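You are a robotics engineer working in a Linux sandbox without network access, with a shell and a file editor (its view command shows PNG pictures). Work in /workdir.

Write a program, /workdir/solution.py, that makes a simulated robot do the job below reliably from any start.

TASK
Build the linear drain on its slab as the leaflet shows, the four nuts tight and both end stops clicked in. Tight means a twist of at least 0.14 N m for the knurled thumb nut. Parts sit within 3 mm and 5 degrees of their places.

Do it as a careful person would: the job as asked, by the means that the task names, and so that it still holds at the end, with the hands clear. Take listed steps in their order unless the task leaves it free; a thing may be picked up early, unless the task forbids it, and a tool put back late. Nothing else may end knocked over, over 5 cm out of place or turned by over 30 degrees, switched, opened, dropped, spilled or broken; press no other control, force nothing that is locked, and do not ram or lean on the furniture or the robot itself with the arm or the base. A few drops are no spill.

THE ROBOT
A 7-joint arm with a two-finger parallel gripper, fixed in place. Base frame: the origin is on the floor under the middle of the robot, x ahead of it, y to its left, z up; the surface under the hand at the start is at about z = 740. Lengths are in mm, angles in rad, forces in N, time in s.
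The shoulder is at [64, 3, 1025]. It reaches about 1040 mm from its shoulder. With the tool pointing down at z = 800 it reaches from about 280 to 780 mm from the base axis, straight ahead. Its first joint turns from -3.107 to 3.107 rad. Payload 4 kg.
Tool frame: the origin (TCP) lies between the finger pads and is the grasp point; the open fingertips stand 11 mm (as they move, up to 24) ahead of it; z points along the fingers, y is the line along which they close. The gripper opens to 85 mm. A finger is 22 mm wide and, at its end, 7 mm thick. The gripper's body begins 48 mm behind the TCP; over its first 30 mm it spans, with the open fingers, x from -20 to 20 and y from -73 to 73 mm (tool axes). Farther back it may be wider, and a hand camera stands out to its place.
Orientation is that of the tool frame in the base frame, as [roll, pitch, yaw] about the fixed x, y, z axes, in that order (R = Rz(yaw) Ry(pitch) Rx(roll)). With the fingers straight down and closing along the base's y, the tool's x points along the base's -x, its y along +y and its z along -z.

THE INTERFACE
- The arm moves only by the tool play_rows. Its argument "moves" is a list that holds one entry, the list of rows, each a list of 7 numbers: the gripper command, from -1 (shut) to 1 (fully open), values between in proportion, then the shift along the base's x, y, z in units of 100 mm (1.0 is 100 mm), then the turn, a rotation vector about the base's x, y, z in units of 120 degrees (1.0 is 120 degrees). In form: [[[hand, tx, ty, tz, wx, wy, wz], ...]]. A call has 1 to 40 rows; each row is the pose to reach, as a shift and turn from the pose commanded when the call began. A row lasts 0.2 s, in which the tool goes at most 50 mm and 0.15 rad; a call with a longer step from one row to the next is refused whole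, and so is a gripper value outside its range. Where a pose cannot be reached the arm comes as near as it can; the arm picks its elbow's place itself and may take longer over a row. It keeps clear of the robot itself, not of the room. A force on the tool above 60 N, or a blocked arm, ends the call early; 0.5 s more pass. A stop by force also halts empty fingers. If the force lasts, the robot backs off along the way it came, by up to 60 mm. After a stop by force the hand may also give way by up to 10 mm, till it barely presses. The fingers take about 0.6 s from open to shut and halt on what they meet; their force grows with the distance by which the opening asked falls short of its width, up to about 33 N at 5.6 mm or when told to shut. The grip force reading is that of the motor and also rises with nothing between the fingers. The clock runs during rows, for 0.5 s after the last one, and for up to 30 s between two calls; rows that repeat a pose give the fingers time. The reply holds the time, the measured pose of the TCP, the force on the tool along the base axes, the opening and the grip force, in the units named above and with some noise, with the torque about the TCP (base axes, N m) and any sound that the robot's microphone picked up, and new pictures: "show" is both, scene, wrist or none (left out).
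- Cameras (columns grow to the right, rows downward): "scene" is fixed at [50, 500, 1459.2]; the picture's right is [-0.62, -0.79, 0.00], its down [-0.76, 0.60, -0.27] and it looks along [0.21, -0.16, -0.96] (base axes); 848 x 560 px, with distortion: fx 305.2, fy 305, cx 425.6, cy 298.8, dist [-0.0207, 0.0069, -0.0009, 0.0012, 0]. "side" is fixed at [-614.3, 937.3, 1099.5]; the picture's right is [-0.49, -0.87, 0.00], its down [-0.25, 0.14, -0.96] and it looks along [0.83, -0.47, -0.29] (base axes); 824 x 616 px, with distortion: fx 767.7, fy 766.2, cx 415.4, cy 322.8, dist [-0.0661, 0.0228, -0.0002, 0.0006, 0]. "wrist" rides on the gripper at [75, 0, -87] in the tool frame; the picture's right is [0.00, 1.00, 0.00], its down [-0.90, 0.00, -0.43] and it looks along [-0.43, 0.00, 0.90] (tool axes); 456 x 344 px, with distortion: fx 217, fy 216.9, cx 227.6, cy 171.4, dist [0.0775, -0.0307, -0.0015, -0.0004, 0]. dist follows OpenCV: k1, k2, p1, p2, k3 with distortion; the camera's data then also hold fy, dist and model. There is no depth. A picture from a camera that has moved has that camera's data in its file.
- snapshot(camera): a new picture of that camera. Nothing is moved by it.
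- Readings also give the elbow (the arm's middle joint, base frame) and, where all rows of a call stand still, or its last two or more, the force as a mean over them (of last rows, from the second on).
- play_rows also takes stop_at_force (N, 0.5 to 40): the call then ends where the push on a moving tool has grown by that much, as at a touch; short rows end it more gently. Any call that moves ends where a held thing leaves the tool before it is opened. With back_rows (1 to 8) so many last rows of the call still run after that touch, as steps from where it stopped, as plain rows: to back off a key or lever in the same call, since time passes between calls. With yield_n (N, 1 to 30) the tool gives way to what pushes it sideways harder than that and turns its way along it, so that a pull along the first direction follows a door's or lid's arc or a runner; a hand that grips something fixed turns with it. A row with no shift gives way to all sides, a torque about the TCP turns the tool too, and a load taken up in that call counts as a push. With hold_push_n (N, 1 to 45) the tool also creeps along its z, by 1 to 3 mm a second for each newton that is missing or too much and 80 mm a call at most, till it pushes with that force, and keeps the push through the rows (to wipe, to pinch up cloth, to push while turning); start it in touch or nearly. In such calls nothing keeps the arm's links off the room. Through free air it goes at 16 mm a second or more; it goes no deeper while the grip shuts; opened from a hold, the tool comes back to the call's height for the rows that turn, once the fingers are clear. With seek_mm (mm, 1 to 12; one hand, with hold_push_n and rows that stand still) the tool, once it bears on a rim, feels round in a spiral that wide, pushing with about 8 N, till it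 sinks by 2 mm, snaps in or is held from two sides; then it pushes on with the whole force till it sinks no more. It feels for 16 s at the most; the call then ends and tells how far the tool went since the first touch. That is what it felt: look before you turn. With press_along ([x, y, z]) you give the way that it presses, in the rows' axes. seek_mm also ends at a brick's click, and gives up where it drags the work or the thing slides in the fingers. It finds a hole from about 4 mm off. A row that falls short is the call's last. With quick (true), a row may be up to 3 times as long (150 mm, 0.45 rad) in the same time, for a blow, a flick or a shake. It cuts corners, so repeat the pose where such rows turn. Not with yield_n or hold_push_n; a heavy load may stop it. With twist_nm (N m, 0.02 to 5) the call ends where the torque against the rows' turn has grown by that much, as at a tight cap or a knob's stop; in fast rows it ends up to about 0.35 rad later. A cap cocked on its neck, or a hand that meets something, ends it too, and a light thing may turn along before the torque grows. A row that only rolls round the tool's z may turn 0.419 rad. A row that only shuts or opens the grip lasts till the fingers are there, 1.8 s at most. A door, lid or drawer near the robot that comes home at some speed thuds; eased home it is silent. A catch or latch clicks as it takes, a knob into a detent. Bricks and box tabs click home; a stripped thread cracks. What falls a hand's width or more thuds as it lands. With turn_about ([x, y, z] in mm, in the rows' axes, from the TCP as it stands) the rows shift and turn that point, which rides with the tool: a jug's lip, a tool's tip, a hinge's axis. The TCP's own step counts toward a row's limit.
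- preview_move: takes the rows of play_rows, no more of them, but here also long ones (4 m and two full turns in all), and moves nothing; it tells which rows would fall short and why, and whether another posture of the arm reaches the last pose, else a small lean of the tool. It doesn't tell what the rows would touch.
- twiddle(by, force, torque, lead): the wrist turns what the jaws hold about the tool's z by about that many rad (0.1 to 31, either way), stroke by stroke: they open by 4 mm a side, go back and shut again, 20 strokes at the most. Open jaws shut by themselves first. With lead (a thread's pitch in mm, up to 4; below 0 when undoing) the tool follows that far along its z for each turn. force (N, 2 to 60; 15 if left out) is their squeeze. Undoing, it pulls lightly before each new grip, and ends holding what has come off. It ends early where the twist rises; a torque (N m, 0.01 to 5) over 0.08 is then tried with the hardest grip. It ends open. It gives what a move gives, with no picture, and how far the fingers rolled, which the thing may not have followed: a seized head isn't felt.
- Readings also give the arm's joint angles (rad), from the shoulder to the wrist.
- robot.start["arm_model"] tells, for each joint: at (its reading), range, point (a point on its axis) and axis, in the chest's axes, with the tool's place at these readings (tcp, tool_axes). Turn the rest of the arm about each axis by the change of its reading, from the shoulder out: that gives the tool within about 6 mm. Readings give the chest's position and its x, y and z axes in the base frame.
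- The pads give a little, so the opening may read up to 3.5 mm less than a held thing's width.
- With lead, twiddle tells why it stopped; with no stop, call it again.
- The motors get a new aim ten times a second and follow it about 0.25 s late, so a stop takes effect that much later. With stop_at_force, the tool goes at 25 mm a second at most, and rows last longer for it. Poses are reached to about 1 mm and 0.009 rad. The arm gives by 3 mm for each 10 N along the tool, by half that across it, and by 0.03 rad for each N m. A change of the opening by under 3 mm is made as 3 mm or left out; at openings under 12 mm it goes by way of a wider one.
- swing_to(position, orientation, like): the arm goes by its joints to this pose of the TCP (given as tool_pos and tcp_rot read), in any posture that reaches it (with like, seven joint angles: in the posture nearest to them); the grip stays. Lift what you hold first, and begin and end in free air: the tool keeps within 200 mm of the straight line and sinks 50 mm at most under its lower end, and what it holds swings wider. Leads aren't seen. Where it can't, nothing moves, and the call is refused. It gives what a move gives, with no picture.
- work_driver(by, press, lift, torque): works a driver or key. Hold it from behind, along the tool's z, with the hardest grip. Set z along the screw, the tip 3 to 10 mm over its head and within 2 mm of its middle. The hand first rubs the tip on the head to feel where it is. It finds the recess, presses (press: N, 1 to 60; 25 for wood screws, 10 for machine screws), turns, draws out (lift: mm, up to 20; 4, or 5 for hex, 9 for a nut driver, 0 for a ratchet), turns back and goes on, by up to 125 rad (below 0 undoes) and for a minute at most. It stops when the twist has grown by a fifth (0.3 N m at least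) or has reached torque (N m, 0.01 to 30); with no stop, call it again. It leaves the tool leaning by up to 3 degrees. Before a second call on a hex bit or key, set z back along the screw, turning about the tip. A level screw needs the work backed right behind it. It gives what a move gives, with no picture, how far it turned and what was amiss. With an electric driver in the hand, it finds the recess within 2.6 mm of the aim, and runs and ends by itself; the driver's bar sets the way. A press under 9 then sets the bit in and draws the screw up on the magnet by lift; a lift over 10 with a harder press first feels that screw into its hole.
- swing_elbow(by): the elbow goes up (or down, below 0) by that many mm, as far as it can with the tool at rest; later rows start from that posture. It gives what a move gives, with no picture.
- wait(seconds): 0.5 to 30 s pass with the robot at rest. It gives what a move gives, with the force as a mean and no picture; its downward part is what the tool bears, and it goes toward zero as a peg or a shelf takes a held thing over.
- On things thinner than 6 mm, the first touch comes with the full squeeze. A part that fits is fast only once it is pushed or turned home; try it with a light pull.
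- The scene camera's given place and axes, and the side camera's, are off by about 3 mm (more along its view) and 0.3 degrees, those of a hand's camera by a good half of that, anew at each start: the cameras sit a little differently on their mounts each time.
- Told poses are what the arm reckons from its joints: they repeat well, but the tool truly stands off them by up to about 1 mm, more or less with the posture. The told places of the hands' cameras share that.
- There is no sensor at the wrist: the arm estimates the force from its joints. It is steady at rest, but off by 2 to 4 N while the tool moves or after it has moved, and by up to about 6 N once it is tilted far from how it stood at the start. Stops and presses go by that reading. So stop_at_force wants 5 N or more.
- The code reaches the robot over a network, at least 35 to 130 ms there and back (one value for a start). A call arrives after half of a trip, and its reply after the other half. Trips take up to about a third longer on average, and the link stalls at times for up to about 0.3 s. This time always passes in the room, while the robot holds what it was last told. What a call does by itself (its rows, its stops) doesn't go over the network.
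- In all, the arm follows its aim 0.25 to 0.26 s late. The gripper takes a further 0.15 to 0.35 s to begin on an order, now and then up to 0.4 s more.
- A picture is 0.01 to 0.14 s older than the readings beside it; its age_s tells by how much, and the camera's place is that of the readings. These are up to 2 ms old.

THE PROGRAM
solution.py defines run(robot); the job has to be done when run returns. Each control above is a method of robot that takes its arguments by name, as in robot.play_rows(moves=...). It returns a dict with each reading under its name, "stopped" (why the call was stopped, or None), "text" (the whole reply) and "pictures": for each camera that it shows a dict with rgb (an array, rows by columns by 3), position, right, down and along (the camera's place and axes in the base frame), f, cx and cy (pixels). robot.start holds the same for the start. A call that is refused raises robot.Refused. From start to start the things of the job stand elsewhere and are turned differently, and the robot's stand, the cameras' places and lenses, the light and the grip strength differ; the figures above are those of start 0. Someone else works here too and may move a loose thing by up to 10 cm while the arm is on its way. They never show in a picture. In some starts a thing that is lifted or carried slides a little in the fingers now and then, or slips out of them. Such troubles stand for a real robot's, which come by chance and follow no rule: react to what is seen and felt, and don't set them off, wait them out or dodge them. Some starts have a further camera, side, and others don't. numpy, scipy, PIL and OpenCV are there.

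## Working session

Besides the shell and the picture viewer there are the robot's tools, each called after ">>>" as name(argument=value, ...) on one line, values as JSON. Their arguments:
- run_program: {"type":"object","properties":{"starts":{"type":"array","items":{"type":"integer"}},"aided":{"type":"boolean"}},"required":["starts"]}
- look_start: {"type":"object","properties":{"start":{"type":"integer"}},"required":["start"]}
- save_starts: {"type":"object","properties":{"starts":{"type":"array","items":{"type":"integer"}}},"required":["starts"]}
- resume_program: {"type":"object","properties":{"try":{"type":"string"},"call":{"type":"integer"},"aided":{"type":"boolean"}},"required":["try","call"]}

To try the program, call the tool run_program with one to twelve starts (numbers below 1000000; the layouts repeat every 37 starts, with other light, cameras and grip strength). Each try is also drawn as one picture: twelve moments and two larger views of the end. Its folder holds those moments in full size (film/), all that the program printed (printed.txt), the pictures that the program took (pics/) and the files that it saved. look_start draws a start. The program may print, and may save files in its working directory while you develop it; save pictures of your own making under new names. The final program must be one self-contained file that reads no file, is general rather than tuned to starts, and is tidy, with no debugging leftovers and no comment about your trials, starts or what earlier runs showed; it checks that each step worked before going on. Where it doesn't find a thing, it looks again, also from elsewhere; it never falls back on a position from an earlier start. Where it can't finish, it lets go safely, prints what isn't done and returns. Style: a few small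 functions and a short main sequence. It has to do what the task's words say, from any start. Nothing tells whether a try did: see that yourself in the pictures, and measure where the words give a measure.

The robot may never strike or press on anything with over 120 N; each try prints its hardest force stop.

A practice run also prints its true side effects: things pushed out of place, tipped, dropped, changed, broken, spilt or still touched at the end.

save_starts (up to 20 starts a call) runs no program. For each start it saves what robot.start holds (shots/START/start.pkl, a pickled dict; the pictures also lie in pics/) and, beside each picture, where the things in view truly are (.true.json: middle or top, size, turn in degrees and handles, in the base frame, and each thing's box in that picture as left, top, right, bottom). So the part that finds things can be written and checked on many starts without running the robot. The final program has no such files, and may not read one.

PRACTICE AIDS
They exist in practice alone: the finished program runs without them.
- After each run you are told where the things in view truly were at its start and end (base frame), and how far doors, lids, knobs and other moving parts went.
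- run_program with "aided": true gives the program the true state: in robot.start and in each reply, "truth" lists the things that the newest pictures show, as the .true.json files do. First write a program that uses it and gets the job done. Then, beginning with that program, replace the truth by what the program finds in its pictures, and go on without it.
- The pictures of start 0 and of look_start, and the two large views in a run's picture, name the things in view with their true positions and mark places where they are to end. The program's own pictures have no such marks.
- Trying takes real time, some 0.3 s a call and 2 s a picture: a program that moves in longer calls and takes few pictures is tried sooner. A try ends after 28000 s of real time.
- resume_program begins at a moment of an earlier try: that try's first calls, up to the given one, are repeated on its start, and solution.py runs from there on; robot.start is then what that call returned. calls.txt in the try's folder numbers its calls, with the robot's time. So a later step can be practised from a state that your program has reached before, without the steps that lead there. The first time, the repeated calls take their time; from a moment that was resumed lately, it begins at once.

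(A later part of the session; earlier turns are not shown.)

```bash
cd /workdir/dev; ls; wc -l p[0-9]_*.py; cat p1_geo.py p2_shapes.py p3_view.py
```

```text
__pycache__
build.py
cam.py
cols.pkl
devlog.py
dv.py
kin.py
leaf.py
lg.sh
m1.png
m2.png
m3.png
measure.py
mont.py
ortho.py
p1_geo.py
p2_shapes.py
p3_view.py
p4_find.py
p5_arm.py
p6_bench.py
p7_grasp.py
p8_hand.py
p9_job.py
r_a.py
r_survey.py
t0.py
t1.py
t10.py
t11.py
t12.py
t13.py
t2.py
t3.py
t4.py
t5.py
t6.py
t7.py
t8.py
t9.py
x.py
  148 p1_geo.py
   74 p2_shapes.py
  163 p3_view.py
  185 p4_find.py
  183 p5_arm.py
  142 p6_bench.py
  127 p7_grasp.py
  117 p8_hand.py
  187 p9_job.py
 1326 total
from collections import namedtuple
from functools import cached_property, lru_cache
from itertools import product

import cv2
import numpy as np
from scipy import ndimage
from scipy.spatial.transform import Rotation
from scipy.stats import qmc

import sys; sys.path.insert(0, '/workdir/dev'); from devlog import *  # DEV
X, Y, Z = np.eye(3)


# ---------------------------------------------------------------- geometry

def unit(v):
    return v / (np.linalg.norm(v, axis=-1, keepdims=True) + 1e-12)


def turn(axis, degrees):
    return Rotation.from_rotvec(np.radians(degrees) * np.asarray(axis, float)).as_matrix()


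def pose(place=(0, 0, 0), axes=np.eye(3)):
    matrix = np.eye(4)
    matrix[:3, :3], matrix[:3, 3] = axes, place
    return matrix


def inverse(matrix):
    return pose(-matrix[:3, :3].T @ matrix[:3, 3], matrix[:3, :3].T)


def apply(matrix, points):
    """The points carried by a pose, or by each of a stack of poses."""
    if matrix.ndim == 3:
        return points @ matrix[:, :3, :3].transpose(0, 2, 1) + matrix[:, None, :3, 3]
    return np.asarray(points, float) @ matrix[:3, :3].T + matrix[:3, 3]


def shifted(matrix, shift):
    return pose(matrix[:3, 3] + shift, matrix[:3, :3])


def nudged(matrix, step):
    """The pose shifted by step[:3] and turned by the rotation vector step[3:], in base axes."""
    return pose(matrix[:3, 3] + step[:3], Rotation.from_rotvec(step[3:]).as_matrix() @ matrix[:3, :3])


def difference(goal, now):
    """The step that nudges one pose to another."""
    return np.r_[goal[:3, 3] - now[:3, 3], Rotation.from_matrix(goal[:3, :3] @ now[:3, :3].T).as_rotvec()]


def angle(a, b):
    return np.degrees(np.arccos(np.clip(unit(a) @ unit(b), -1, 1)))


def signed_angle(a, b, axis):
    return np.degrees(np.arctan2(np.cross(a, b) @ axis, a @ b))


def wrapped(degrees, period=360):
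    return (degrees + period / 2) % period - period / 2


def swing(a, b):
    """The least turn that takes one direction to another, as a rotation vector."""
    return unit(np.cross(a, b)) * np.radians(angle(a, b))


def heading(v):
    return np.degrees(np.arctan2(v[1], v[0]))


def box(xs, ys, zs):
    corners = np.array([(x, y, z) for x in sorted(xs) for y in sorted(ys) for z in sorted(zs)], float)
    return corners, [(0, 1, 3, 2), (4, 6, 7, 5), (0, 4, 5, 1), (2, 3, 7, 6), (0, 2, 6, 4), (1, 5, 7, 3)]


def lathe(profile, at=(0, 0), sides=32):
    """A (radius, height) profile, running upward on the outside, spun about z."""
    spin = np.arange(sides) * 2 * np.pi / sides
    points = np.array([(at[0] + r * np.cos(a), at[1] + r * np.sin(a), z) for r, z in profile for a in spin])
    rings = [sides * profile.index(point) for point in profile]
    return points, [(low + k, low + (k + 1) % sides, high + (k + 1) % sides, high + k)
                    for low, high in zip(rings, rings[1:]) for k in range(sides)]


def edge_samples(points, faces, spacing):
    """Points along a mesh's creases, each with its stretch of edge and the normals on both sides."""
    quads, sides, samples = points[np.array(faces)], {}, []
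    for face, normal in zip(faces, unit(np.cross(quads[:, 2] - quads[:, 0], quads[:, 3] - quads[:, 1]))):
        for a, b in zip(face, face[1:] + face[:1]):
            sides.setdefault((min(a, b), max(a, b)), []).append(normal)
    for (a, b), pair in sides.items():
        along = points[b] - points[a]
        if len(pair) == 2 and pair[0] @ pair[1] < 0.9999 and along @ along > 1e-6:
            count = max(1, round(np.linalg.norm(along) / spacing))
            samples += [(points[a] + along * (k + 0.5) / count, along / count, *pair) for k in range(count)]
    return samples


class Shape:
    """A solid of boxes and turned pieces, its origin half way up if centred. Dim pieces show no edges."""

    def __init__(self, pieces, dim=(), spacing=2.5, centred=True, shiny=False):
        heights = np.concatenate([points[:, 2] for points, _ in [*pieces, *dim]])
        lift = Z * (heights.min() + heights.max()) / 2 * centred
        pieces, self.shiny = [(points - lift, faces) for points, faces in pieces], shiny
        self.quads = np.concatenate([points[np.array(faces)] for points, faces in pieces]
                                    + [points[np.array(faces)] - lift for points, faces in dim])
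        self.corners = np.unique(self.quads.reshape(-1, 3).round(3), axis=0)
        self.half, self.radius = self.corners.max(0), np.linalg.norm(self.corners, axis=1).max()
        samples = np.array([sample for piece in pieces for sample in edge_samples(*piece, spacing)])
        for block in (points for points, _ in pieces if len(points) == 8):
            for side in (0.02, -0.02):
                beside = samples[:, 0] + side * (samples[:, 2] - samples[:, 3])
                samples = samples[~np.all((beside > block[0]) & (beside < block[7]), 1)]
        self.points, self.stretches, self.left, self.right = samples.transpose(1, 0, 2)
        self.sharp = np.sum(self.left * self.right, 1) < 0.8
        margin = 2 + self.radius / 12
        self.probes = qmc.scale(qmc.Halton(3, scramble=False).random(160), self.corners.min(0) - margin, self.half + margin)

    def depth(self, eye, points):
        """Where the sight lines from eye to the points first meet the solid (1 is at the point)."""
        quads = self.quads - eye
        normals = np.cross(quads[:, 2] - quads[:, 0], quads[:, 3] - quads[:, 1])
        offsets = np.sum(normals * quads[:, 0], 1)
        quads, normals, offsets = quads[offsets < 0], normals[offsets < 0], offsets[offsets < 0]
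        rays = points - eye
        walls = np.cross(quads, np.roll(quads, -1, 1))
        hit = rays @ walls[:, 0].T <= 1e-6
        for k in (1, 2, 3):
            hit &= rays @ walls[:, k].T <= 1e-6
        ray, face = np.nonzero(hit)
        first = np.full(len(rays), np.inf)
        np.minimum.at(first, ray, offsets[face] / np.minimum(np.sum(rays[ray] * normals[face], 1), -1e-9))
        return first

    def edges(self, eye):
        """Indices of the edge samples seen from eye, and which of them lie on the outline."""
        sight = eye - self.points
        left, right = np.sum(self.left * sight, 1) > 0, np.sum(self.right * sight, 1) > 0
        index = np.flatnonzero((left != right) | (left & self.sharp))
        first = self.depth(eye, self.points[index] + 0.2 * unit(self.left[index] + self.right[index]))
        return index[first > 0.997], np.isinf(first[first > 0.997])
from p1_geo import *


# ---------------------------------------------------------------- what the things look like

SIDES = (1, -1)
STUDS = [(85 * a, 56.5 * b) for a in SIDES for b in SIDES]


def slab_shape():
    return Shape([box((-170, 170), (-95, 95), (-20, 0)), lathe([(31, 0), (31, 22), (25, 22), (25, 1.5), (0, 1.5)])]
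                 + [lathe([(2.8, 0), (2.8, 48), (0, 48)], at, 12) for at in STUDS], spacing=4, centred=False)


def hole(radius, top, at=(0, 0)):
    return lathe([(radius + 0.05, top + 0.05), (radius, top + 0.05), (radius, top)], at)


def channel_shape():
    rims = [box((-140, 140), (26 * a, 29 * a), (46.9, 47)) for a in SIDES]
    lugs = [box((x - 12, x + 12), (28 * np.sign(y), 68 * np.sign(y)), (22.9, 23)) for x, y in STUDS]
    walls = [box((-140, 140), (26 * a, 29 * a), (20, 46.9)) for a in SIDES]
    return Shape(rims + lugs + [hole(17, 23)] + [hole(4, 23, at) for at in STUDS],
                 walls + [box((-140, 140), (-26, 26), (20, 23)), lathe([(0, 0), (20, 0), (20, 20)])], 4, shiny=True)


def carrier_shape():
    def frame(low, high):
        return ([box((-125, 125), (21 * a, 23 * a), (low, high)) for a in SIDES]
                + [box((123 * a, 125 * a), (-21, 21), (low, high)) for a in SIDES])
    return Shape(frame(8.9, 9), frame(0, 8.9) + [box((-123, 123), (-21, 21), (0, 2))], 4, shiny=True)


def bridge_shape():
    return Shape([box((-8, 8), (-25.5, 25.5), (13.5, 23.5))]
                 + [box((-8, 8), (15 * a, 25.5 * a), (0, 13.5)) for a in SIDES]
                 + [box((-8, 8), (23.5 * a, 25.5 * a), (23.5, 27.5)) for a in SIDES])


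SHAPES = {
    'slab': slab_shape(),
    'board': Shape([box((-165, 165), (-115, 115), (0, 12))], spacing=6),
    'pegs': Shape([lathe([(3, 0), (3, 24), (0, 24)], (-143.5, y), 12) for y in (-84, -28, 28, 84)]),
    'seal': Shape([lathe([(20.4, 0), (24.6, 0), (24.6, 14), (28.1, 14), (28.1, 22), (21, 22), (20.4, 0)])]),
    'sleeve': Shape([lathe([(3.6, 0), (8.9, 0), (8.9, 32), (3.6, 32), (3.6, 0)], sides=24)]),
    'channel': channel_shape(),
    'nut': Shape([lathe([(3.1, 0), (7.2, 0), (7.2, 10), (11.4, 10), (11.4, 28), (3.1, 28), (3.1, 0)], sides=24)]),
    'end stop': Shape([box((-5, 5), (-25.5, 25.5), (0, 32))]),
    'trap': Shape([lathe([(0, 0), (15.8, 0), (16.5, 2), (16.5, 17), (22.3, 17), (22.3, 27), (15, 27), (14, 24), (14, 3)])],
                  [lathe([(14, 3), (0, 3)])]),
    'sieve': Shape([lathe([(0, 0), (13.5, 0), (13.5, 15.6), (19.4, 15.6), (19.4, 18), (6, 18), (6, 30), (0, 30)])]),
    'bridge': bridge_shape(),
    'carrier': carrier_shape(),
    'strip': Shape([box((-39.5, 39.5), (-19.5, 19.5), (0, 12))]),
}


def fingertip(width):
    """How far the fingertips stand ahead of the TCP."""
    return 11 + 52 * (np.sqrt(1 - (width / 114.3 - 0.087) ** 2) - 0.755)


def finger_blocks(width):
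    """Pads, fingers and their links in tool axes, as ranges of x, y and z."""
    tip, inner = fingertip(width), width / 2
    spans = ((11, inner, inner + 7, tip - 38, tip), (11, inner + 7, inner + 10, tip - 9, tip - 5),
             (10, inner + 7, inner + 13.5, tip - 42, tip - 9), (12, inner + 3, inner + 34, -60, tip - 39),
             (20, 0, 64 + inner / 4, -95, tip - 72 + inner / 3))
    return [((-x, x), (a * y0, a * y1), (z0, z1)) for x, y0, y1, z0, z1 in spans for a in SIDES]


# The palm with the wrist, the camera, the box opposite it and the arm's own camera.
BODY_BLOCKS = [((-38, 38), (-38, 38), (-350, -80)), ((38, 98), (-14, 14), (-125, -80)),
               ((-54, -38), (-24, 24), (-124, -80)), ((38, 80), (-48, 48), (-168, -141))]
from p2_shapes import *


# ---------------------------------------------------------------- pictures and fitting

# Ranges of warmth, greenness and lightness, as logarithms against the slab's grey.
TINTS = {
    'pale': ((-0.3, 0.3), (-0.08, 0.08), (-0.3, 0.45)),
    'brown': ((0.14, 0.68), (-0.11, 0.11), (-2, 0.6)),
    'wood': ((0.36, 0.65), (0.01, 0.11), (-1.0, 0.3)),
    'blue': ((-2, -0.2), (-0.2, 0.05), (-2, 0.5)),
    'green': ((-0.4, 0.2), (0.12, 1), (-2, 0.5)),
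    'orange': ((0.72, 3), (-0.2, 0.13), (-1.8, 0.5)),
    'stone': ((0.16, 0.37), (0.005, 0.085), (-0.15, 0.6)),
    'white': ((-0.16, 0.18), (-0.05, 0.07), (-0.3, 1)),
    'steel': ((-0.16, 0.16), (-0.05, 0.05), (-0.7, 1)),
    'grey': ((-0.2, 0.24), (-0.033, 0.04), (-1.3, 0.12)),
    'black': ((-0.16, 0.28), (-0.033, 0.04), (-3, -0.38)),
    'brass': ((0.58, 2), (0.06, 0.4), (-1.6, 0.6)),
}


class Camera:
    """What is learnt about the hand's camera: its mounting error and the colour of the light."""

    def __init__(self):
        self.error, self.grey = np.eye(4), np.full(3, 165.0)


class View:
    """One picture of the hand's camera, freed of distortion, with the fingers masked out."""

    def __init__(self, picture, tool, width, camera):
        axes = np.array([picture['right'], picture['down'], picture['along']]).T
        self.told, self.tool, self.camera = pose(picture['position'], Rotation.from_matrix(axes).as_matrix()), tool, camera
        self.focal = np.array([picture['f'], picture.get('fy', picture['f'])])
        self.centre = np.array([picture['cx'], picture['cy']])
        lens = np.r_[np.c_[np.diag(self.focal), self.centre], [Z]]
        size = picture['rgb'].shape[1::-1]
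        maps = cv2.initUndistortRectifyMap(lens, np.array(picture.get('dist', [0] * 5), float), None, lens, size, cv2.CV_32F)
        self.rgb = cv2.remap(picture['rgb'].astype(np.float32), *maps, cv2.INTER_CUBIC, borderMode=cv2.BORDER_REPLICATE)
        free = cv2.remap(np.ones(size[::-1], np.uint8), *maps, cv2.INTER_NEAREST)
        for block in finger_blocks(width):
            corners = self.project(apply(tool, box(*block)[0]))
            cv2.fillConvexPoly(free, cv2.convexHull(corners.round().astype(np.int32)), 0)
        self.free = cv2.erode(free, np.ones((5, 5), np.uint8), borderValue=0).astype(np.float32)

    def tint(self, name):
        """How well each pixel matches a named colour, from 0 to 1."""
        red, green, blue = np.log(cv2.GaussianBlur(self.rgb, (0, 0), 0.7).clip(0) / self.camera.grey + 0.08).transpose(2, 0, 1)
        match = self.free.copy()
        for value, (low, high), soft in zip((red - blue, green - (red + blue) / 2, (red + green + blue) / 3),
                                            TINTS[name], (0.08, 0.03, 0.2)):
            match *= (np.minimum(value - low, high - value) / soft + 0.5).clip(0, 1)
        return match

    @cached_property
    def grain(self):
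        """The way across the picture's edges, as cosine and sine of twice its angle."""
        smooth = np.log(cv2.GaussianBlur(self.rgb, (0, 0), 0.6).clip(0) + 25)
        across, down = (cv2.Sobel(smooth, cv2.CV_32F, k, 1 - k) / 8 for k in (1, 0))
        double = np.dstack([(across ** 2 - down ** 2).sum(2), 2 * (across * down).sum(2)])
        return cv2.GaussianBlur(double * (self.free / ((across ** 2 + down ** 2).sum(2) + 0.004))[..., None], (0, 0), 1)

    @property
    def pose(self):
        return self.told @ self.camera.error

    @property
    def eye(self):
        return self.pose[:3, 3]

    def project(self, points):
        local = apply(inverse(self.pose), points)
        return local[..., :2] / np.maximum(local[..., 2:], 1) * self.focal + self.centre

    def on_level(self, pixels, height):
        rays = np.c_[(np.asarray(pixels) - self.centre) / self.focal, np.ones(len(pixels))] @ self.pose[:3, :3].T
        return self.eye + rays * (height - self.eye[2]) / np.minimum(rays[:, 2:], -0.05)

    def sees(self, points):
        return sample(self.free, self.project(points)) > 0.9


def sample(image, pixels, how=cv2.INTER_LINEAR):
    """The image's values at pixel positions, zero outside."""
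    flat = np.asarray(pixels, np.float32).reshape(-1, 2)
    padded = np.concatenate([flat, np.zeros((256 - len(flat) % 256, 2), np.float32)]).reshape(-1, 256, 2)
    values = cv2.remap(image, padded, None, how).reshape((-1,) + image.shape[2:])
    return values[:len(flat)].reshape(np.shape(pixels)[:-1] + image.shape[2:])


def in_sight(view, points, blockers):
    """Which points are in the picture and hidden by none of the blocking things."""
    seen = view.sees(points)
    for thing in blockers:
        eye, local = apply(inverse(thing.pose), view.eye), apply(inverse(thing.pose), points)
        near = seen & (np.linalg.norm(np.cross(unit(local - eye), eye), axis=1) < thing.shape.radius)
        if near.any():
            seen[near] = thing.shape.depth(eye, local[near]) > 0.99
    return seen


def edge_matches(view, shape, place, reach, blockers):
    """For each visible edge point: the way across it, how far off the picture's edge is, its strength and weight."""
    index, _ = shape.edges(apply(inverse(place), view.eye))
    index = index[in_sight(view, apply(place, shape.points[index]), blockers)]
    points = apply(place, shape.points[index])
    pixels = view.project(points)
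    stretch = view.project(points + shape.stretches[index] @ place[:3, :3].T) - pixels
    along = unit(stretch)
    across = along[:, ::-1] * (-1, 1)
    steps = np.arange(-reach - 1, reach + 1.1, 0.5)
    lines = pixels[:, None] + steps[:, None] * across[:, None]
    ahead, middle, behind = (sample(view.rgb, lines + k * along[:, None], cv2.INTER_CUBIC) for k in (1, 0, -1))
    profile = (ahead + middle + behind) / 3
    slope = np.linalg.norm(profile[:, 2:] - profile[:, :-2], axis=2)
    askew = np.linalg.norm(ahead - behind, axis=2)[:, 2:-2] / 2
    before, peak, after = slope[:, :-2], slope[:, 1:-1], slope[:, 2:]
    clear = np.maximum(peak - askew - 1, 0) * (peak >= before) * (peak > after) * (sample(view.free, lines[:, 2:-2]) > 0.5)
    if shape.shiny:
        outward = view.project(points + (shape.left + shape.right)[index] * (1, 1, 0) @ place[:3, :3].T) - pixels
        clear *= (profile[:, 3:-1] - profile[:, 1:-3]).sum(2) * np.sum(outward * across, 1)[:, None] < 0
    strength = clear / (clear + 4 + 0.03 * profile[:, 2:-2].sum(2) / 3)
    offsets = steps[2:-2] + 0.25 * (before - after) / np.minimum(before - 2 * peak + after, -1e-6)
    best = np.arange(len(index)), (strength ** 2 * np.exp(-(steps[2:-2] / reach) ** 2)).argmax(1)
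    return points, across, offsets[best].clip(-reach, reach), strength[best], np.linalg.norm(stretch, axis=1).clip(0, 4)


def edge_slopes(view, points, across, middle):
    """How edge points move across their edges as the thing, and as the camera, shifts and turns."""
    local = apply(inverse(view.pose), points)
    flat = across * view.focal / local[:, 2:]
    slope = np.c_[flat, -np.sum(flat * local[:, :2], 1) / local[:, 2]]
    outer = slope @ view.pose[:3, :3].T
    return np.c_[outer, np.cross(points - middle, outer), -slope, -np.cross(local, slope)]


def fit(views, shape, start, slack, reach=4, blockers=(), axes=np.eye(3), calibrate=False):
    """Lays a shape's edges on those of the pictures. slack is the doubt in mm and degrees along and about the axes.

    Returns the pose, the share of its edges that the pictures bear out and their length in pixels."""
    spread = np.r_[slack[:3], np.radians(slack[3:]), np.array([3, 3, 3, 0.005, 0.005, 0.005]) * calibrate] + 1e-7
    basis = np.kron(np.diag([1, 1, 0, 0]), axes) + np.kron(np.diag([0, 0, 1, 1]), np.eye(3))
    place, camera, state = start, views[0].camera, np.zeros(12)
    if calibrate:
        state[6:] = difference(camera.error, np.eye(4)) / spread[6:]
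    for span in np.maximum(np.round(2 * reach * np.array([1, 1, 0.7, 0.5, 0.3, 0, 0])) / 2, 1.5):
        matches = [edge_matches(view, shape, place, span, blockers) for view in views]
        slopes = np.concatenate([edge_slopes(view, *match[:2], place[:3, 3]) for view, match in zip(views, matches)])
        slopes = slopes @ basis * spread
        offsets, strength, length = (np.concatenate([match[k] for match in matches]) for k in (2, 3, 4))
        step = np.zeros(12)
        for scale in (span, span / 2, span / 3, span / 3):
            weights = length * strength ** 2 / (1 + ((offsets - slopes @ step) / scale) ** 2) ** 2 / (4 * scale)
            step = np.linalg.solve((slopes.T * weights) @ slopes + np.eye(12), (slopes.T * weights) @ offsets - state)
        state += step
        change = basis @ (state * spread)
        place = nudged(start, change[:6])
        if calibrate:
            camera.error = nudged(np.eye(4), change[6:])
    borne = length * strength * np.exp(-((offsets - slopes @ step) / 0.9) ** 2)
    return place, borne.sum() / (length.sum() + 20), length.sum()
```

```bash
cd /workdir/dev; cat p4_find.py p5_arm.py
```

```text
from p3_view import *


# ---------------------------------------------------------------- finding things

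TABLE = 740
COLOURS = {'slab': 'pale', 'board': 'wood', 'sleeve': 'blue', 'sieve': 'green', 'bridge': 'orange', 'strip': 'stone',
           'channel': 'steel', 'carrier': 'steel', 'trap': 'white', 'seal': 'black', 'end stop': 'grey', 'nut': 'black'}
ROUND = ('seal', 'sleeve', 'nut', 'trap', 'sieve')
LEAST_SCORE = {'slab': 0.85, 'channel': 0.7, 'carrier': 0.72}
LARGE = ('slab', 'board', 'channel', 'carrier')


class Thing:
    def __init__(self, kind, place, score=1.0):
        self.kind, self.shape, self.pose, self.score = kind, SHAPES[kind], place, score

    def __repr__(self): return f'<{self.kind} {self.place.round(1)} z{self.pose[:3, 2].round(2)} x{heading(self.pose[:3, 0]):.1f} s{self.score:.2f}>'  # DEV
    @property
    def place(self):
        return self.pose[:3, 3]

    def overlaps(self, other):
        return bool(np.all(np.abs(apply(inverse(self.pose), other.place)) < self.shape.half + 0.7 * other.shape.half.min()))


def rest_turns(kind):
    """The ways in which a thing of this kind may be lying about."""
    if kind in ROUND:
        tilts = {'sleeve': (0, 30, 65, 90), 'seal': (0, 20, 80, 180), 'nut': (0, 25, 70, 90, 110, 180)}
        return [turn(Z, yaw) @ turn(Y, tilt) for tilt in tilts.get(kind, (0, 22, 48, 72, 95, 135, 180))
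                for yaw in np.linspace(0, 360, 1 + int(17.5 * np.sin(np.radians(tilt)) ** 0.5), endpoint=False)]
    faces = {'bridge': (np.eye(3), turn(Y, 180), turn(Y, 90), turn(Y, -90), turn(Z, 180) @ turn(X, 90), turn(X, 90)),
             'end stop': (np.eye(3), turn(Y, 90), turn(X, 90)), 'strip': (np.eye(3), turn(X, 90))}
    return [turn(Z, yaw) @ face for face in faces.get(kind, [np.eye(3)]) for yaw in range(0, 180, 10 if kind in LARGE else 15)]


def resting(shape, axes, spots, ground):
    """Poses of a shape that is turned by axes and let down on the ground at each spot."""
    poses = np.tile(pose(axes=axes), (len(spots), 1, 1))
    poses[:, :2, 3] = spots
    body = np.r_[shape.points[::3], shape.corners[::1 + len(shape.corners) // 40]] @ axes.T * (0.8, 0.8, 1)
    poses[:, 2, 3] = (ground(poses[:, None, :3, 3] + body) - body[:, 2]).max(1)
    return poses


def levelled(kind, place):
    """The pose set level if it is nearly so, or else None."""
    axes = place[:3, :3]
    for normal in [axes[:, 2], unit(Z - axes[:, 2] * axes[2, 2])] if kind in ROUND else axes.T:
        if abs(normal[2]) > np.cos(np.radians(13)):
            return nudged(place, np.r_[0, 0, 0, swing(normal * np.sign(normal[2]), Z)])
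    return None


def grid(step, count):
    line = step * np.arange(-count, count + 1)
    return np.stack(np.meshgrid(line, line), -1).reshape(-1, 2)


def silhouette(view, thing):
    mask = np.zeros(view.free.shape, np.uint8)
    for quad in view.project(apply(thing.pose, thing.shape.quads)).clip(-3000, 3000):
        cv2.fillConvexPoly(mask, quad.round().astype(np.int32), 1)
    return mask


class Search:
    """Looks for things of one kind on some bases, leaving out what known things explain in the views."""

    def __init__(self, views, kind, ground, bases=(), known=()):
        self.views, self.kind, self.shape, self.ground, self.known = views, kind, SHAPES[kind], ground, list(bases)
        tints = [COLOURS[kind], 'brass' if kind == 'nut' else COLOURS[kind]]
        self.maps = [np.dstack([*map(view.tint, tints), view.free]).astype(np.float32) for view in views]
        for thing in known:
            self.explain(thing)

    def explain(self, thing):
        self.known.append(thing)
        for view, layers in zip(self.views, self.maps):
            layers[silhouette(view, thing) > 0] *= (0, 0, 0.3)

    def colour_map(self, middle, reach, ceiling):
        """Seen from above, how the colour of this kind stands out around a place."""
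        size = np.sort(self.shape.half)[1]
        step = max(3.5, size / 5)
        count = int((reach + 3 * size) / step)
        spots = (middle[:2] + grid(step, count)).reshape(2 * count + 1, -1, 2)
        points = np.dstack([spots, self.ground(spots) + min(self.shape.half[2], 12) + 4])
        total = sum(sample(layers, view.project(points)) for view, layers in zip(self.views, self.maps))
        allowed = (self.ground(spots, self.ground.inset) > -5) & (self.ground(spots) < ceiling)
        share = allowed * total[..., 0] / (total[..., 2] + 0.3)
        strength = ndimage.gaussian_filter(share, 0.65 * size / step) - 0.8 * ndimage.gaussian_filter(share, 1.5 * size / step)
        inside = allowed & (np.linalg.norm(spots - middle[:2], axis=2) < reach)
        return points[inside], strength[inside]

    def rate(self, poses):
        """How well colours and edges agree with each of some poses that lie close together."""
        sums, middle = np.zeros((5, len(poses))), poses[len(poses) // 2]
        for view, layers in self.near:
            eye = apply(inverse(middle), view.eye)
            first = self.shape.depth(eye, self.shape.probes)
            inside = np.isfinite(first)
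            probes = eye + (self.shape.probes - eye) * np.where(inside, first, 1)[:, None]
            seen = sample(layers, view.project(apply(poses, probes)))
            own = np.where(probes[:, 2] < -4.1, seen[..., 1], seen[..., 0])
            sums[0] += own @ inside
            sums[1] += seen[..., 2] @ inside + 0.6 * seen[..., 0] @ ~inside
            index, _ = self.shape.edges(eye)
            index = index[::1 + len(index) // 70]
            pixels = view.project(apply(poses, self.shape.points[index]))
            u, v = (view.project(apply(poses, self.shape.points[index] + self.shape.stretches[index])) - pixels).T
            length, grain = np.hypot(u, v) + 1e-6, sample(view.grain, pixels).T
            sums[2] += ((grain[0] * (v * v - u * u) - grain[1] * 2 * u * v) / length).sum(0) / length.sum(0)
            sums[3] += (sample(view.free, pixels).T * length).sum(0) / length.sum(0)
        return sums[0] / (sums[1] + 15) + sums[2] / (sums[3] + 0.2)

    def sharpen(self, place, step):
        """The best rated pose on ever finer grids of shifts and turns about the vertical."""
        for step in step / 2.5 ** np.arange(1, 4 if self.kind in LARGE else 2):
            turns = [turn(Z, k * np.degrees(step / self.shape.radius)) @ place[:3, :3] for k in (-1, 0, 1)]
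            poses = np.concatenate([resting(self.shape, axes, place[:2, 3] + grid(step, 2), self.ground) for axes in turns])
            place = poses[self.rate(poses).argmax()]
        return place

    def focus(self, spot):
        """Picks the views that show a spot best."""
        around = spot + np.c_[grid(self.shape.radius / 2, 2), np.zeros(25)]
        worth = [view.sees(around).mean() ** 2 / np.linalg.norm(view.eye - spot) for view in self.views]
        self.near = [(self.views[k], self.maps[k]) for k in np.argsort(worth)[::-1][:4] if worth[k] > 0]
        return bool(self.near)

    def trial(self, place, slack, reaches=(4, 2), axes=np.eye(3)):
        """Fits a rough pose to the edges and scores it."""
        for reach in reaches:
            place, borne, _ = fit([view for view, _ in self.near], self.shape, place, slack, reach, self.known, axes)
        return Thing(self.kind, place, (borne * max(self.rate(place[None])[0], 0)) ** 0.5)

    def settle(self, place):
        """The thing near a rough pose. It is taken to rest level unless it fits clearly better leaning."""
        lean = 3 if self.kind in LARGE else 9
        free = self.trial(place, (3, 3, 2.5, lean, lean, 8))
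        for level in (levelled(self.kind, place), levelled(self.kind, free.pose)):
            if level is not None:
                rest = resting(self.shape, level[:3, :3], level[None, :2, 3], self.ground)[0]
                down = abs(rest[2, 3] - level[2, 3]) < 6 and self.kind != 'channel'
                flat = self.trial(rest if down else level, (3, 3, 0.15 if down else 2, 0, 0, 8))
                if flat.score > free.score - (0.09 if down else 0.04):
                    return flat
        return free

    def around(self, spot):
        """The best fitting thing near a spot."""
        if not self.focus(np.r_[spot[:2], self.ground(spot[None])[0] + 10]):
            return Thing(self.kind, pose(), 0)
        step, rough = self.shape.radius / 8, []
        for axes in rest_turns(self.kind):
            poses = resting(self.shape, axes, spot[:2] + grid(step, 7 if self.kind in LARGE else 4), self.ground)
            rates = self.rate(poses)
            rough.append((rates.max(), poses[rates.argmax()]))
        rough.sort(key=lambda entry: -entry[0])
        return max((self.settle(self.sharpen(place, step)) for _, place in rough[:5]), key=lambda thing: thing.score)

    def find(self, count, middle, reach, ceiling=np.inf):
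        """Up to count things within reach of a place, sought where their colour stands out most."""
        found, doubtful, tried = [], [], []
        least = LEAST_SCORE.get(self.kind, 0.64)
        while len(found) < count and len(tried) < 5 + count:
            spots, strength = self.colour_map(middle, reach, ceiling)
            for spot in tried:
                strength[np.linalg.norm(spots - spot, axis=1) < 0.7 * self.shape.radius] = 0
            if strength.max(initial=0) < 0.04:
                break
            thing = self.around(spots[strength.argmax()])
            note('found', self.kind, spots[strength.argmax()], round(strength.max(), 2), thing)  # DEV
            if thing.score > least + 0.12:
                found.append(thing)
                self.explain(thing)
            else:
                tried.append(spots[strength.argmax()])
                doubtful.append(thing)
        for thing in sorted(doubtful, key=lambda other: -other.score):
            if len(found) < count and thing.score > least and not any(thing.overlaps(other) for other in found):
                found.append(thing)
        return found
from p4_find import *


# ---------------------------------------------------------------- the arm and the room around it

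SHOULDER = np.array([60, 0, 1025.0])
UPPER_ARM, FOREARM, WRIST = 421, 314, 309.5
LENS, SIGHT = np.array([75, 0, -87.0]), unit(np.array([-0.22, 0, 0.97]))
OPEN = 85


class Mishap(Exception):
    """A step went wrong, and may be tried again after a new look."""


def pointing_down(yaw, tilt=0):
    """Tool axes with x toward yaw, and the fingers tilted that way."""
    return turn(Z, yaw) @ turn(X, 180) @ turn(Y, tilt)


def lean_and_spin(tool):
    """How the tool leans from pointing down, and how it is spun from facing away from the robot."""
    lean = swing(-Z, tool[:3, 2])
    return lean, wrapped(heading(Rotation.from_rotvec(-lean).apply(tool[:3, 0])) - heading(tool[:3, 3] - SHOULDER))


def strain(tool):
    """How awkward a tool pose is for the arm with its elbow up; infinite where it can't be had."""
    reach = tool[:3, 3] - WRIST * tool[:3, 2] - SHOULDER
    stretch, way, left = np.linalg.norm(reach), unit(reach), unit(np.cross(Z, reach))
    if not 255 < stretch < 718:
        return np.inf
    along = (stretch ** 2 + UPPER_ARM ** 2 - FOREARM ** 2) / (2 * stretch)
    forearm = unit(reach - along * way - np.sqrt(UPPER_ARM ** 2 - along ** 2) * np.cross(way, left))
    hinge, bend = unit(np.cross(forearm, tool[:3, 2])), angle(forearm, tool[:3, 2])
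    twist = abs(signed_angle(left, hinge, forearm))
    roll = max(abs(signed_angle(-hinge, tool[:3, 1], tool[:3, 2])), abs(lean_and_spin(tool)[1]))
    if bend > 110 or twist > 115 or roll > 152:
        return np.inf
    excess = np.array([300 - stretch, stretch - 685, 22 - bend, bend - 95, twist - 70, roll - 105])
    return excess.clip(0) @ (1 / 45, 1 / 30, 1 / 15, 1 / 15, 1 / 40, 1 / 40) + roll / 600


def way_between(start, goal):
    """Poses from start to goal that never spin the tool through the stop of the wrist."""
    (lean, spin), (last_lean, last_spin) = lean_and_spin(start), lean_and_spin(goal)
    shift = goal[:3, 3] - start[:3, 3]
    count = 1 + int(max(np.linalg.norm(shift) / 35, (np.degrees(np.linalg.norm(last_lean - lean)) + abs(last_spin - spin)) / 7))
    poses = []
    for share in np.linspace(0, 1, count + 1):
        place = start[:3, 3] + share * shift
        upright = pointing_down(heading(place - SHOULDER) + spin + share * (last_spin - spin))
        poses.append(pose(place, Rotation.from_rotvec(lean + share * (last_lean - lean)).as_matrix() @ upright))
    return poses


def skin(blocks, spacing):
    """Points all over the surface of some blocks."""
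    points = []
    for block in blocks:
        lines = [np.linspace(a, b, 2 + int(abs(b - a) / spacing)) for a, b in block]
        mesh = np.stack(np.meshgrid(*lines, indexing='ij'), -1)
        shell = np.ones(mesh.shape[:3], bool)
        shell[1:-1, 1:-1, 1:-1] = False
        points.append(mesh[shell])
    return np.concatenate(points)


@lru_cache(None)
def hand_points(width, opening, margin):
    """Points on the fingers as they close from opening to width, with a margin around them, and on the rest."""
    tip, outer = fingertip(width), opening / 2 + margin
    fingers = [((-x, x), (a * width / 2, a * (outer + thick)), (tip - back, tip - front)) for a in SIDES
               for x, thick, back, front in ((8, 7, 2, 0), (11 + margin, 7, 5, 2), (11 + margin, 10, 9, 5),
                                             (11 + margin, 13.5, 40, 9))]
    return skin(fingers, 2.5), skin(finger_blocks(opening)[6:] + BODY_BLOCKS, 11)


class Ground:
    """For each millimetre of the bench, the height of what stands there and how far inside the clear top it is."""

    def __init__(self, middle, heights=None, inset=np.zeros((1500, 1500), np.float32)):
        self.middle, self.inset = middle[:2].round(), inset
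        self.heights = np.full(inset.shape, middle[2], np.float32) if heights is None else heights

    def cells(self, points):
        return (np.asarray(points)[..., :2] - self.middle + 750.5).astype(np.int32).clip(0, 1499)

    def __call__(self, points, heights=None):
        cells = self.cells(points)
        return (self.heights if heights is None else heights)[cells[..., 1], cells[..., 0]]

    def under(self, things):
        """This ground with some things on it."""
        quads = [quad for thing in things for quad in apply(thing.pose, thing.shape.quads)]
        heights = np.zeros_like(self.heights)
        for quad in sorted(quads, key=lambda corners: corners[:, 2].max()):
            cv2.fillConvexPoly(heights, self.cells(quad), float(quad[:, 2].max()))
        return Ground(self.middle, np.maximum(heights, self.heights), self.inset)

    @cached_property
    def widened(self):
        return cv2.dilate(self.heights, cv2.getStructuringElement(cv2.MORPH_ELLIPSE, (15, 15)))

    def clearance(self, tool, fine, coarse):
        """The least height over the ground of points on the tool, the coarse ones with a margin."""
        fine, coarse = apply(tool, fine), apply(tool, coarse)
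        return min((fine[:, 2] - self(fine)).min(), (coarse[:, 2] - self(coarse, self.widened)).min() - 4)


class Arm:
    """Moves the tool. aim follows the commanded pose, about which the readings scatter."""

    def __init__(self, robot):
        self.robot, self.camera, self.opening, self.heard = robot, Camera(), OPEN, ''
        self.read(robot.start)

    def read(self, reply, aim=None):
        self.reply, self.width, self.force = reply, reply['width'], np.array(reply['wrist_force'])
        self.heard += str(reply.get('heard', ''))
        self.pose = pose(reply['tool_pos'], Rotation.from_euler('xyz', reply['tcp_rot']).as_matrix())
        self.arrived = aim is not None and not reply['stopped'] and np.all(
            np.abs(difference(aim, self.pose)) < (3, 3, 3, 0.03, 0.03, 0.03))
        self.readings = min(self.readings + 1, 5) if self.arrived else 1
        self.aim = nudged(aim, difference(self.pose, aim) / self.readings) if self.arrived else self.pose
        return self.arrived

    def call(self, name, aim=None, **options):
        reply = getattr(self.robot, name)(**options)
        note_reply(name, reply, options)  # DEV
        return self.read(reply, aim)

    def follow(self, poses, **options):
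        """Plays one row for each pose, and tells whether the tool got to the last."""
        for first in range(0, len(poses), 40):
            rows = [np.r_[2 * self.opening / OPEN - 1, difference(goal, self.aim) / np.repeat([100, np.radians(120)], 3)]
                    for goal in poses[first:first + 40]]
            if not self.call('play_rows', poses[first + len(rows) - 1], moves=[np.array(rows).tolist()], **options):
                return False
        return True

    def line(self, start, goal, step=35):
        change = difference(goal, start)
        count = 1 + int(max(np.linalg.norm(change[:3]) / step, np.linalg.norm(change[3:]) / 0.13))
        return [nudged(start, change * k / count) for k in range(1, count + 1)]

    def move(self, goal, step=35, **options):
        return self.follow(self.line(self.aim, goal, step) + [goal], **options)

    def stay(self, rows, **options):
        return self.follow([self.aim] * rows, **options)

    def grip(self, opening):
        self.opening = float(np.clip(opening, 0, OPEN))
        self.stay(3)

    def swing_to(self, goal):
        """Goes by the joints, into the posture with the elbow up."""
        like = [np.radians(heading(goal[:3, 3] - SHOULDER)), 0.5, 0, 1.5, 0, 1.1, np.radians(lean_and_spin(goal)[1])]
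        turns = Rotation.from_matrix(goal[:3, :3]).as_euler('xyz')
        try:
            return self.call('swing_to', goal, position=goal[:3, 3].tolist(), orientation=turns.tolist(), like=like)
        except self.robot.Refused:
            return False

    def travel(self, goal, ground, load=np.zeros((0, 3))):
        """Goes up, across and down to the goal, so that the hand and its load stay over everything."""
        fine, coarse = hand_points(round(self.width), round(max(self.width, self.opening)), 0)
        points, way = np.r_[fine[::7], coarse, load], way_between(self.aim, goal)
        level = max(step[2, 3] + 6 - ground.clearance(step, points[:1], points) for step in way)
        way = way_between(*(shifted(end, Z * max(0, level - end[2, 3])) for end in (self.aim, goal)))
        corners = [self.aim, way[0], *way, way[-1], goal, goal]
        return self.follow([step for a, b in zip(corners, corners[1:]) for step in self.line(a, b, 45)])

    def look(self):
        self.stay(1, show='wrist')
        return View(self.reply['pictures']['wrist'], self.pose, self.width, self.camera)


def vantage(target, distance, yaw, tilt):
    """The tool pose whose camera has the target well in sight at a distance."""
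    axes = pointing_down(yaw, tilt)
    return pose(target - axes @ (LENS + distance * SIGHT), axes)
```

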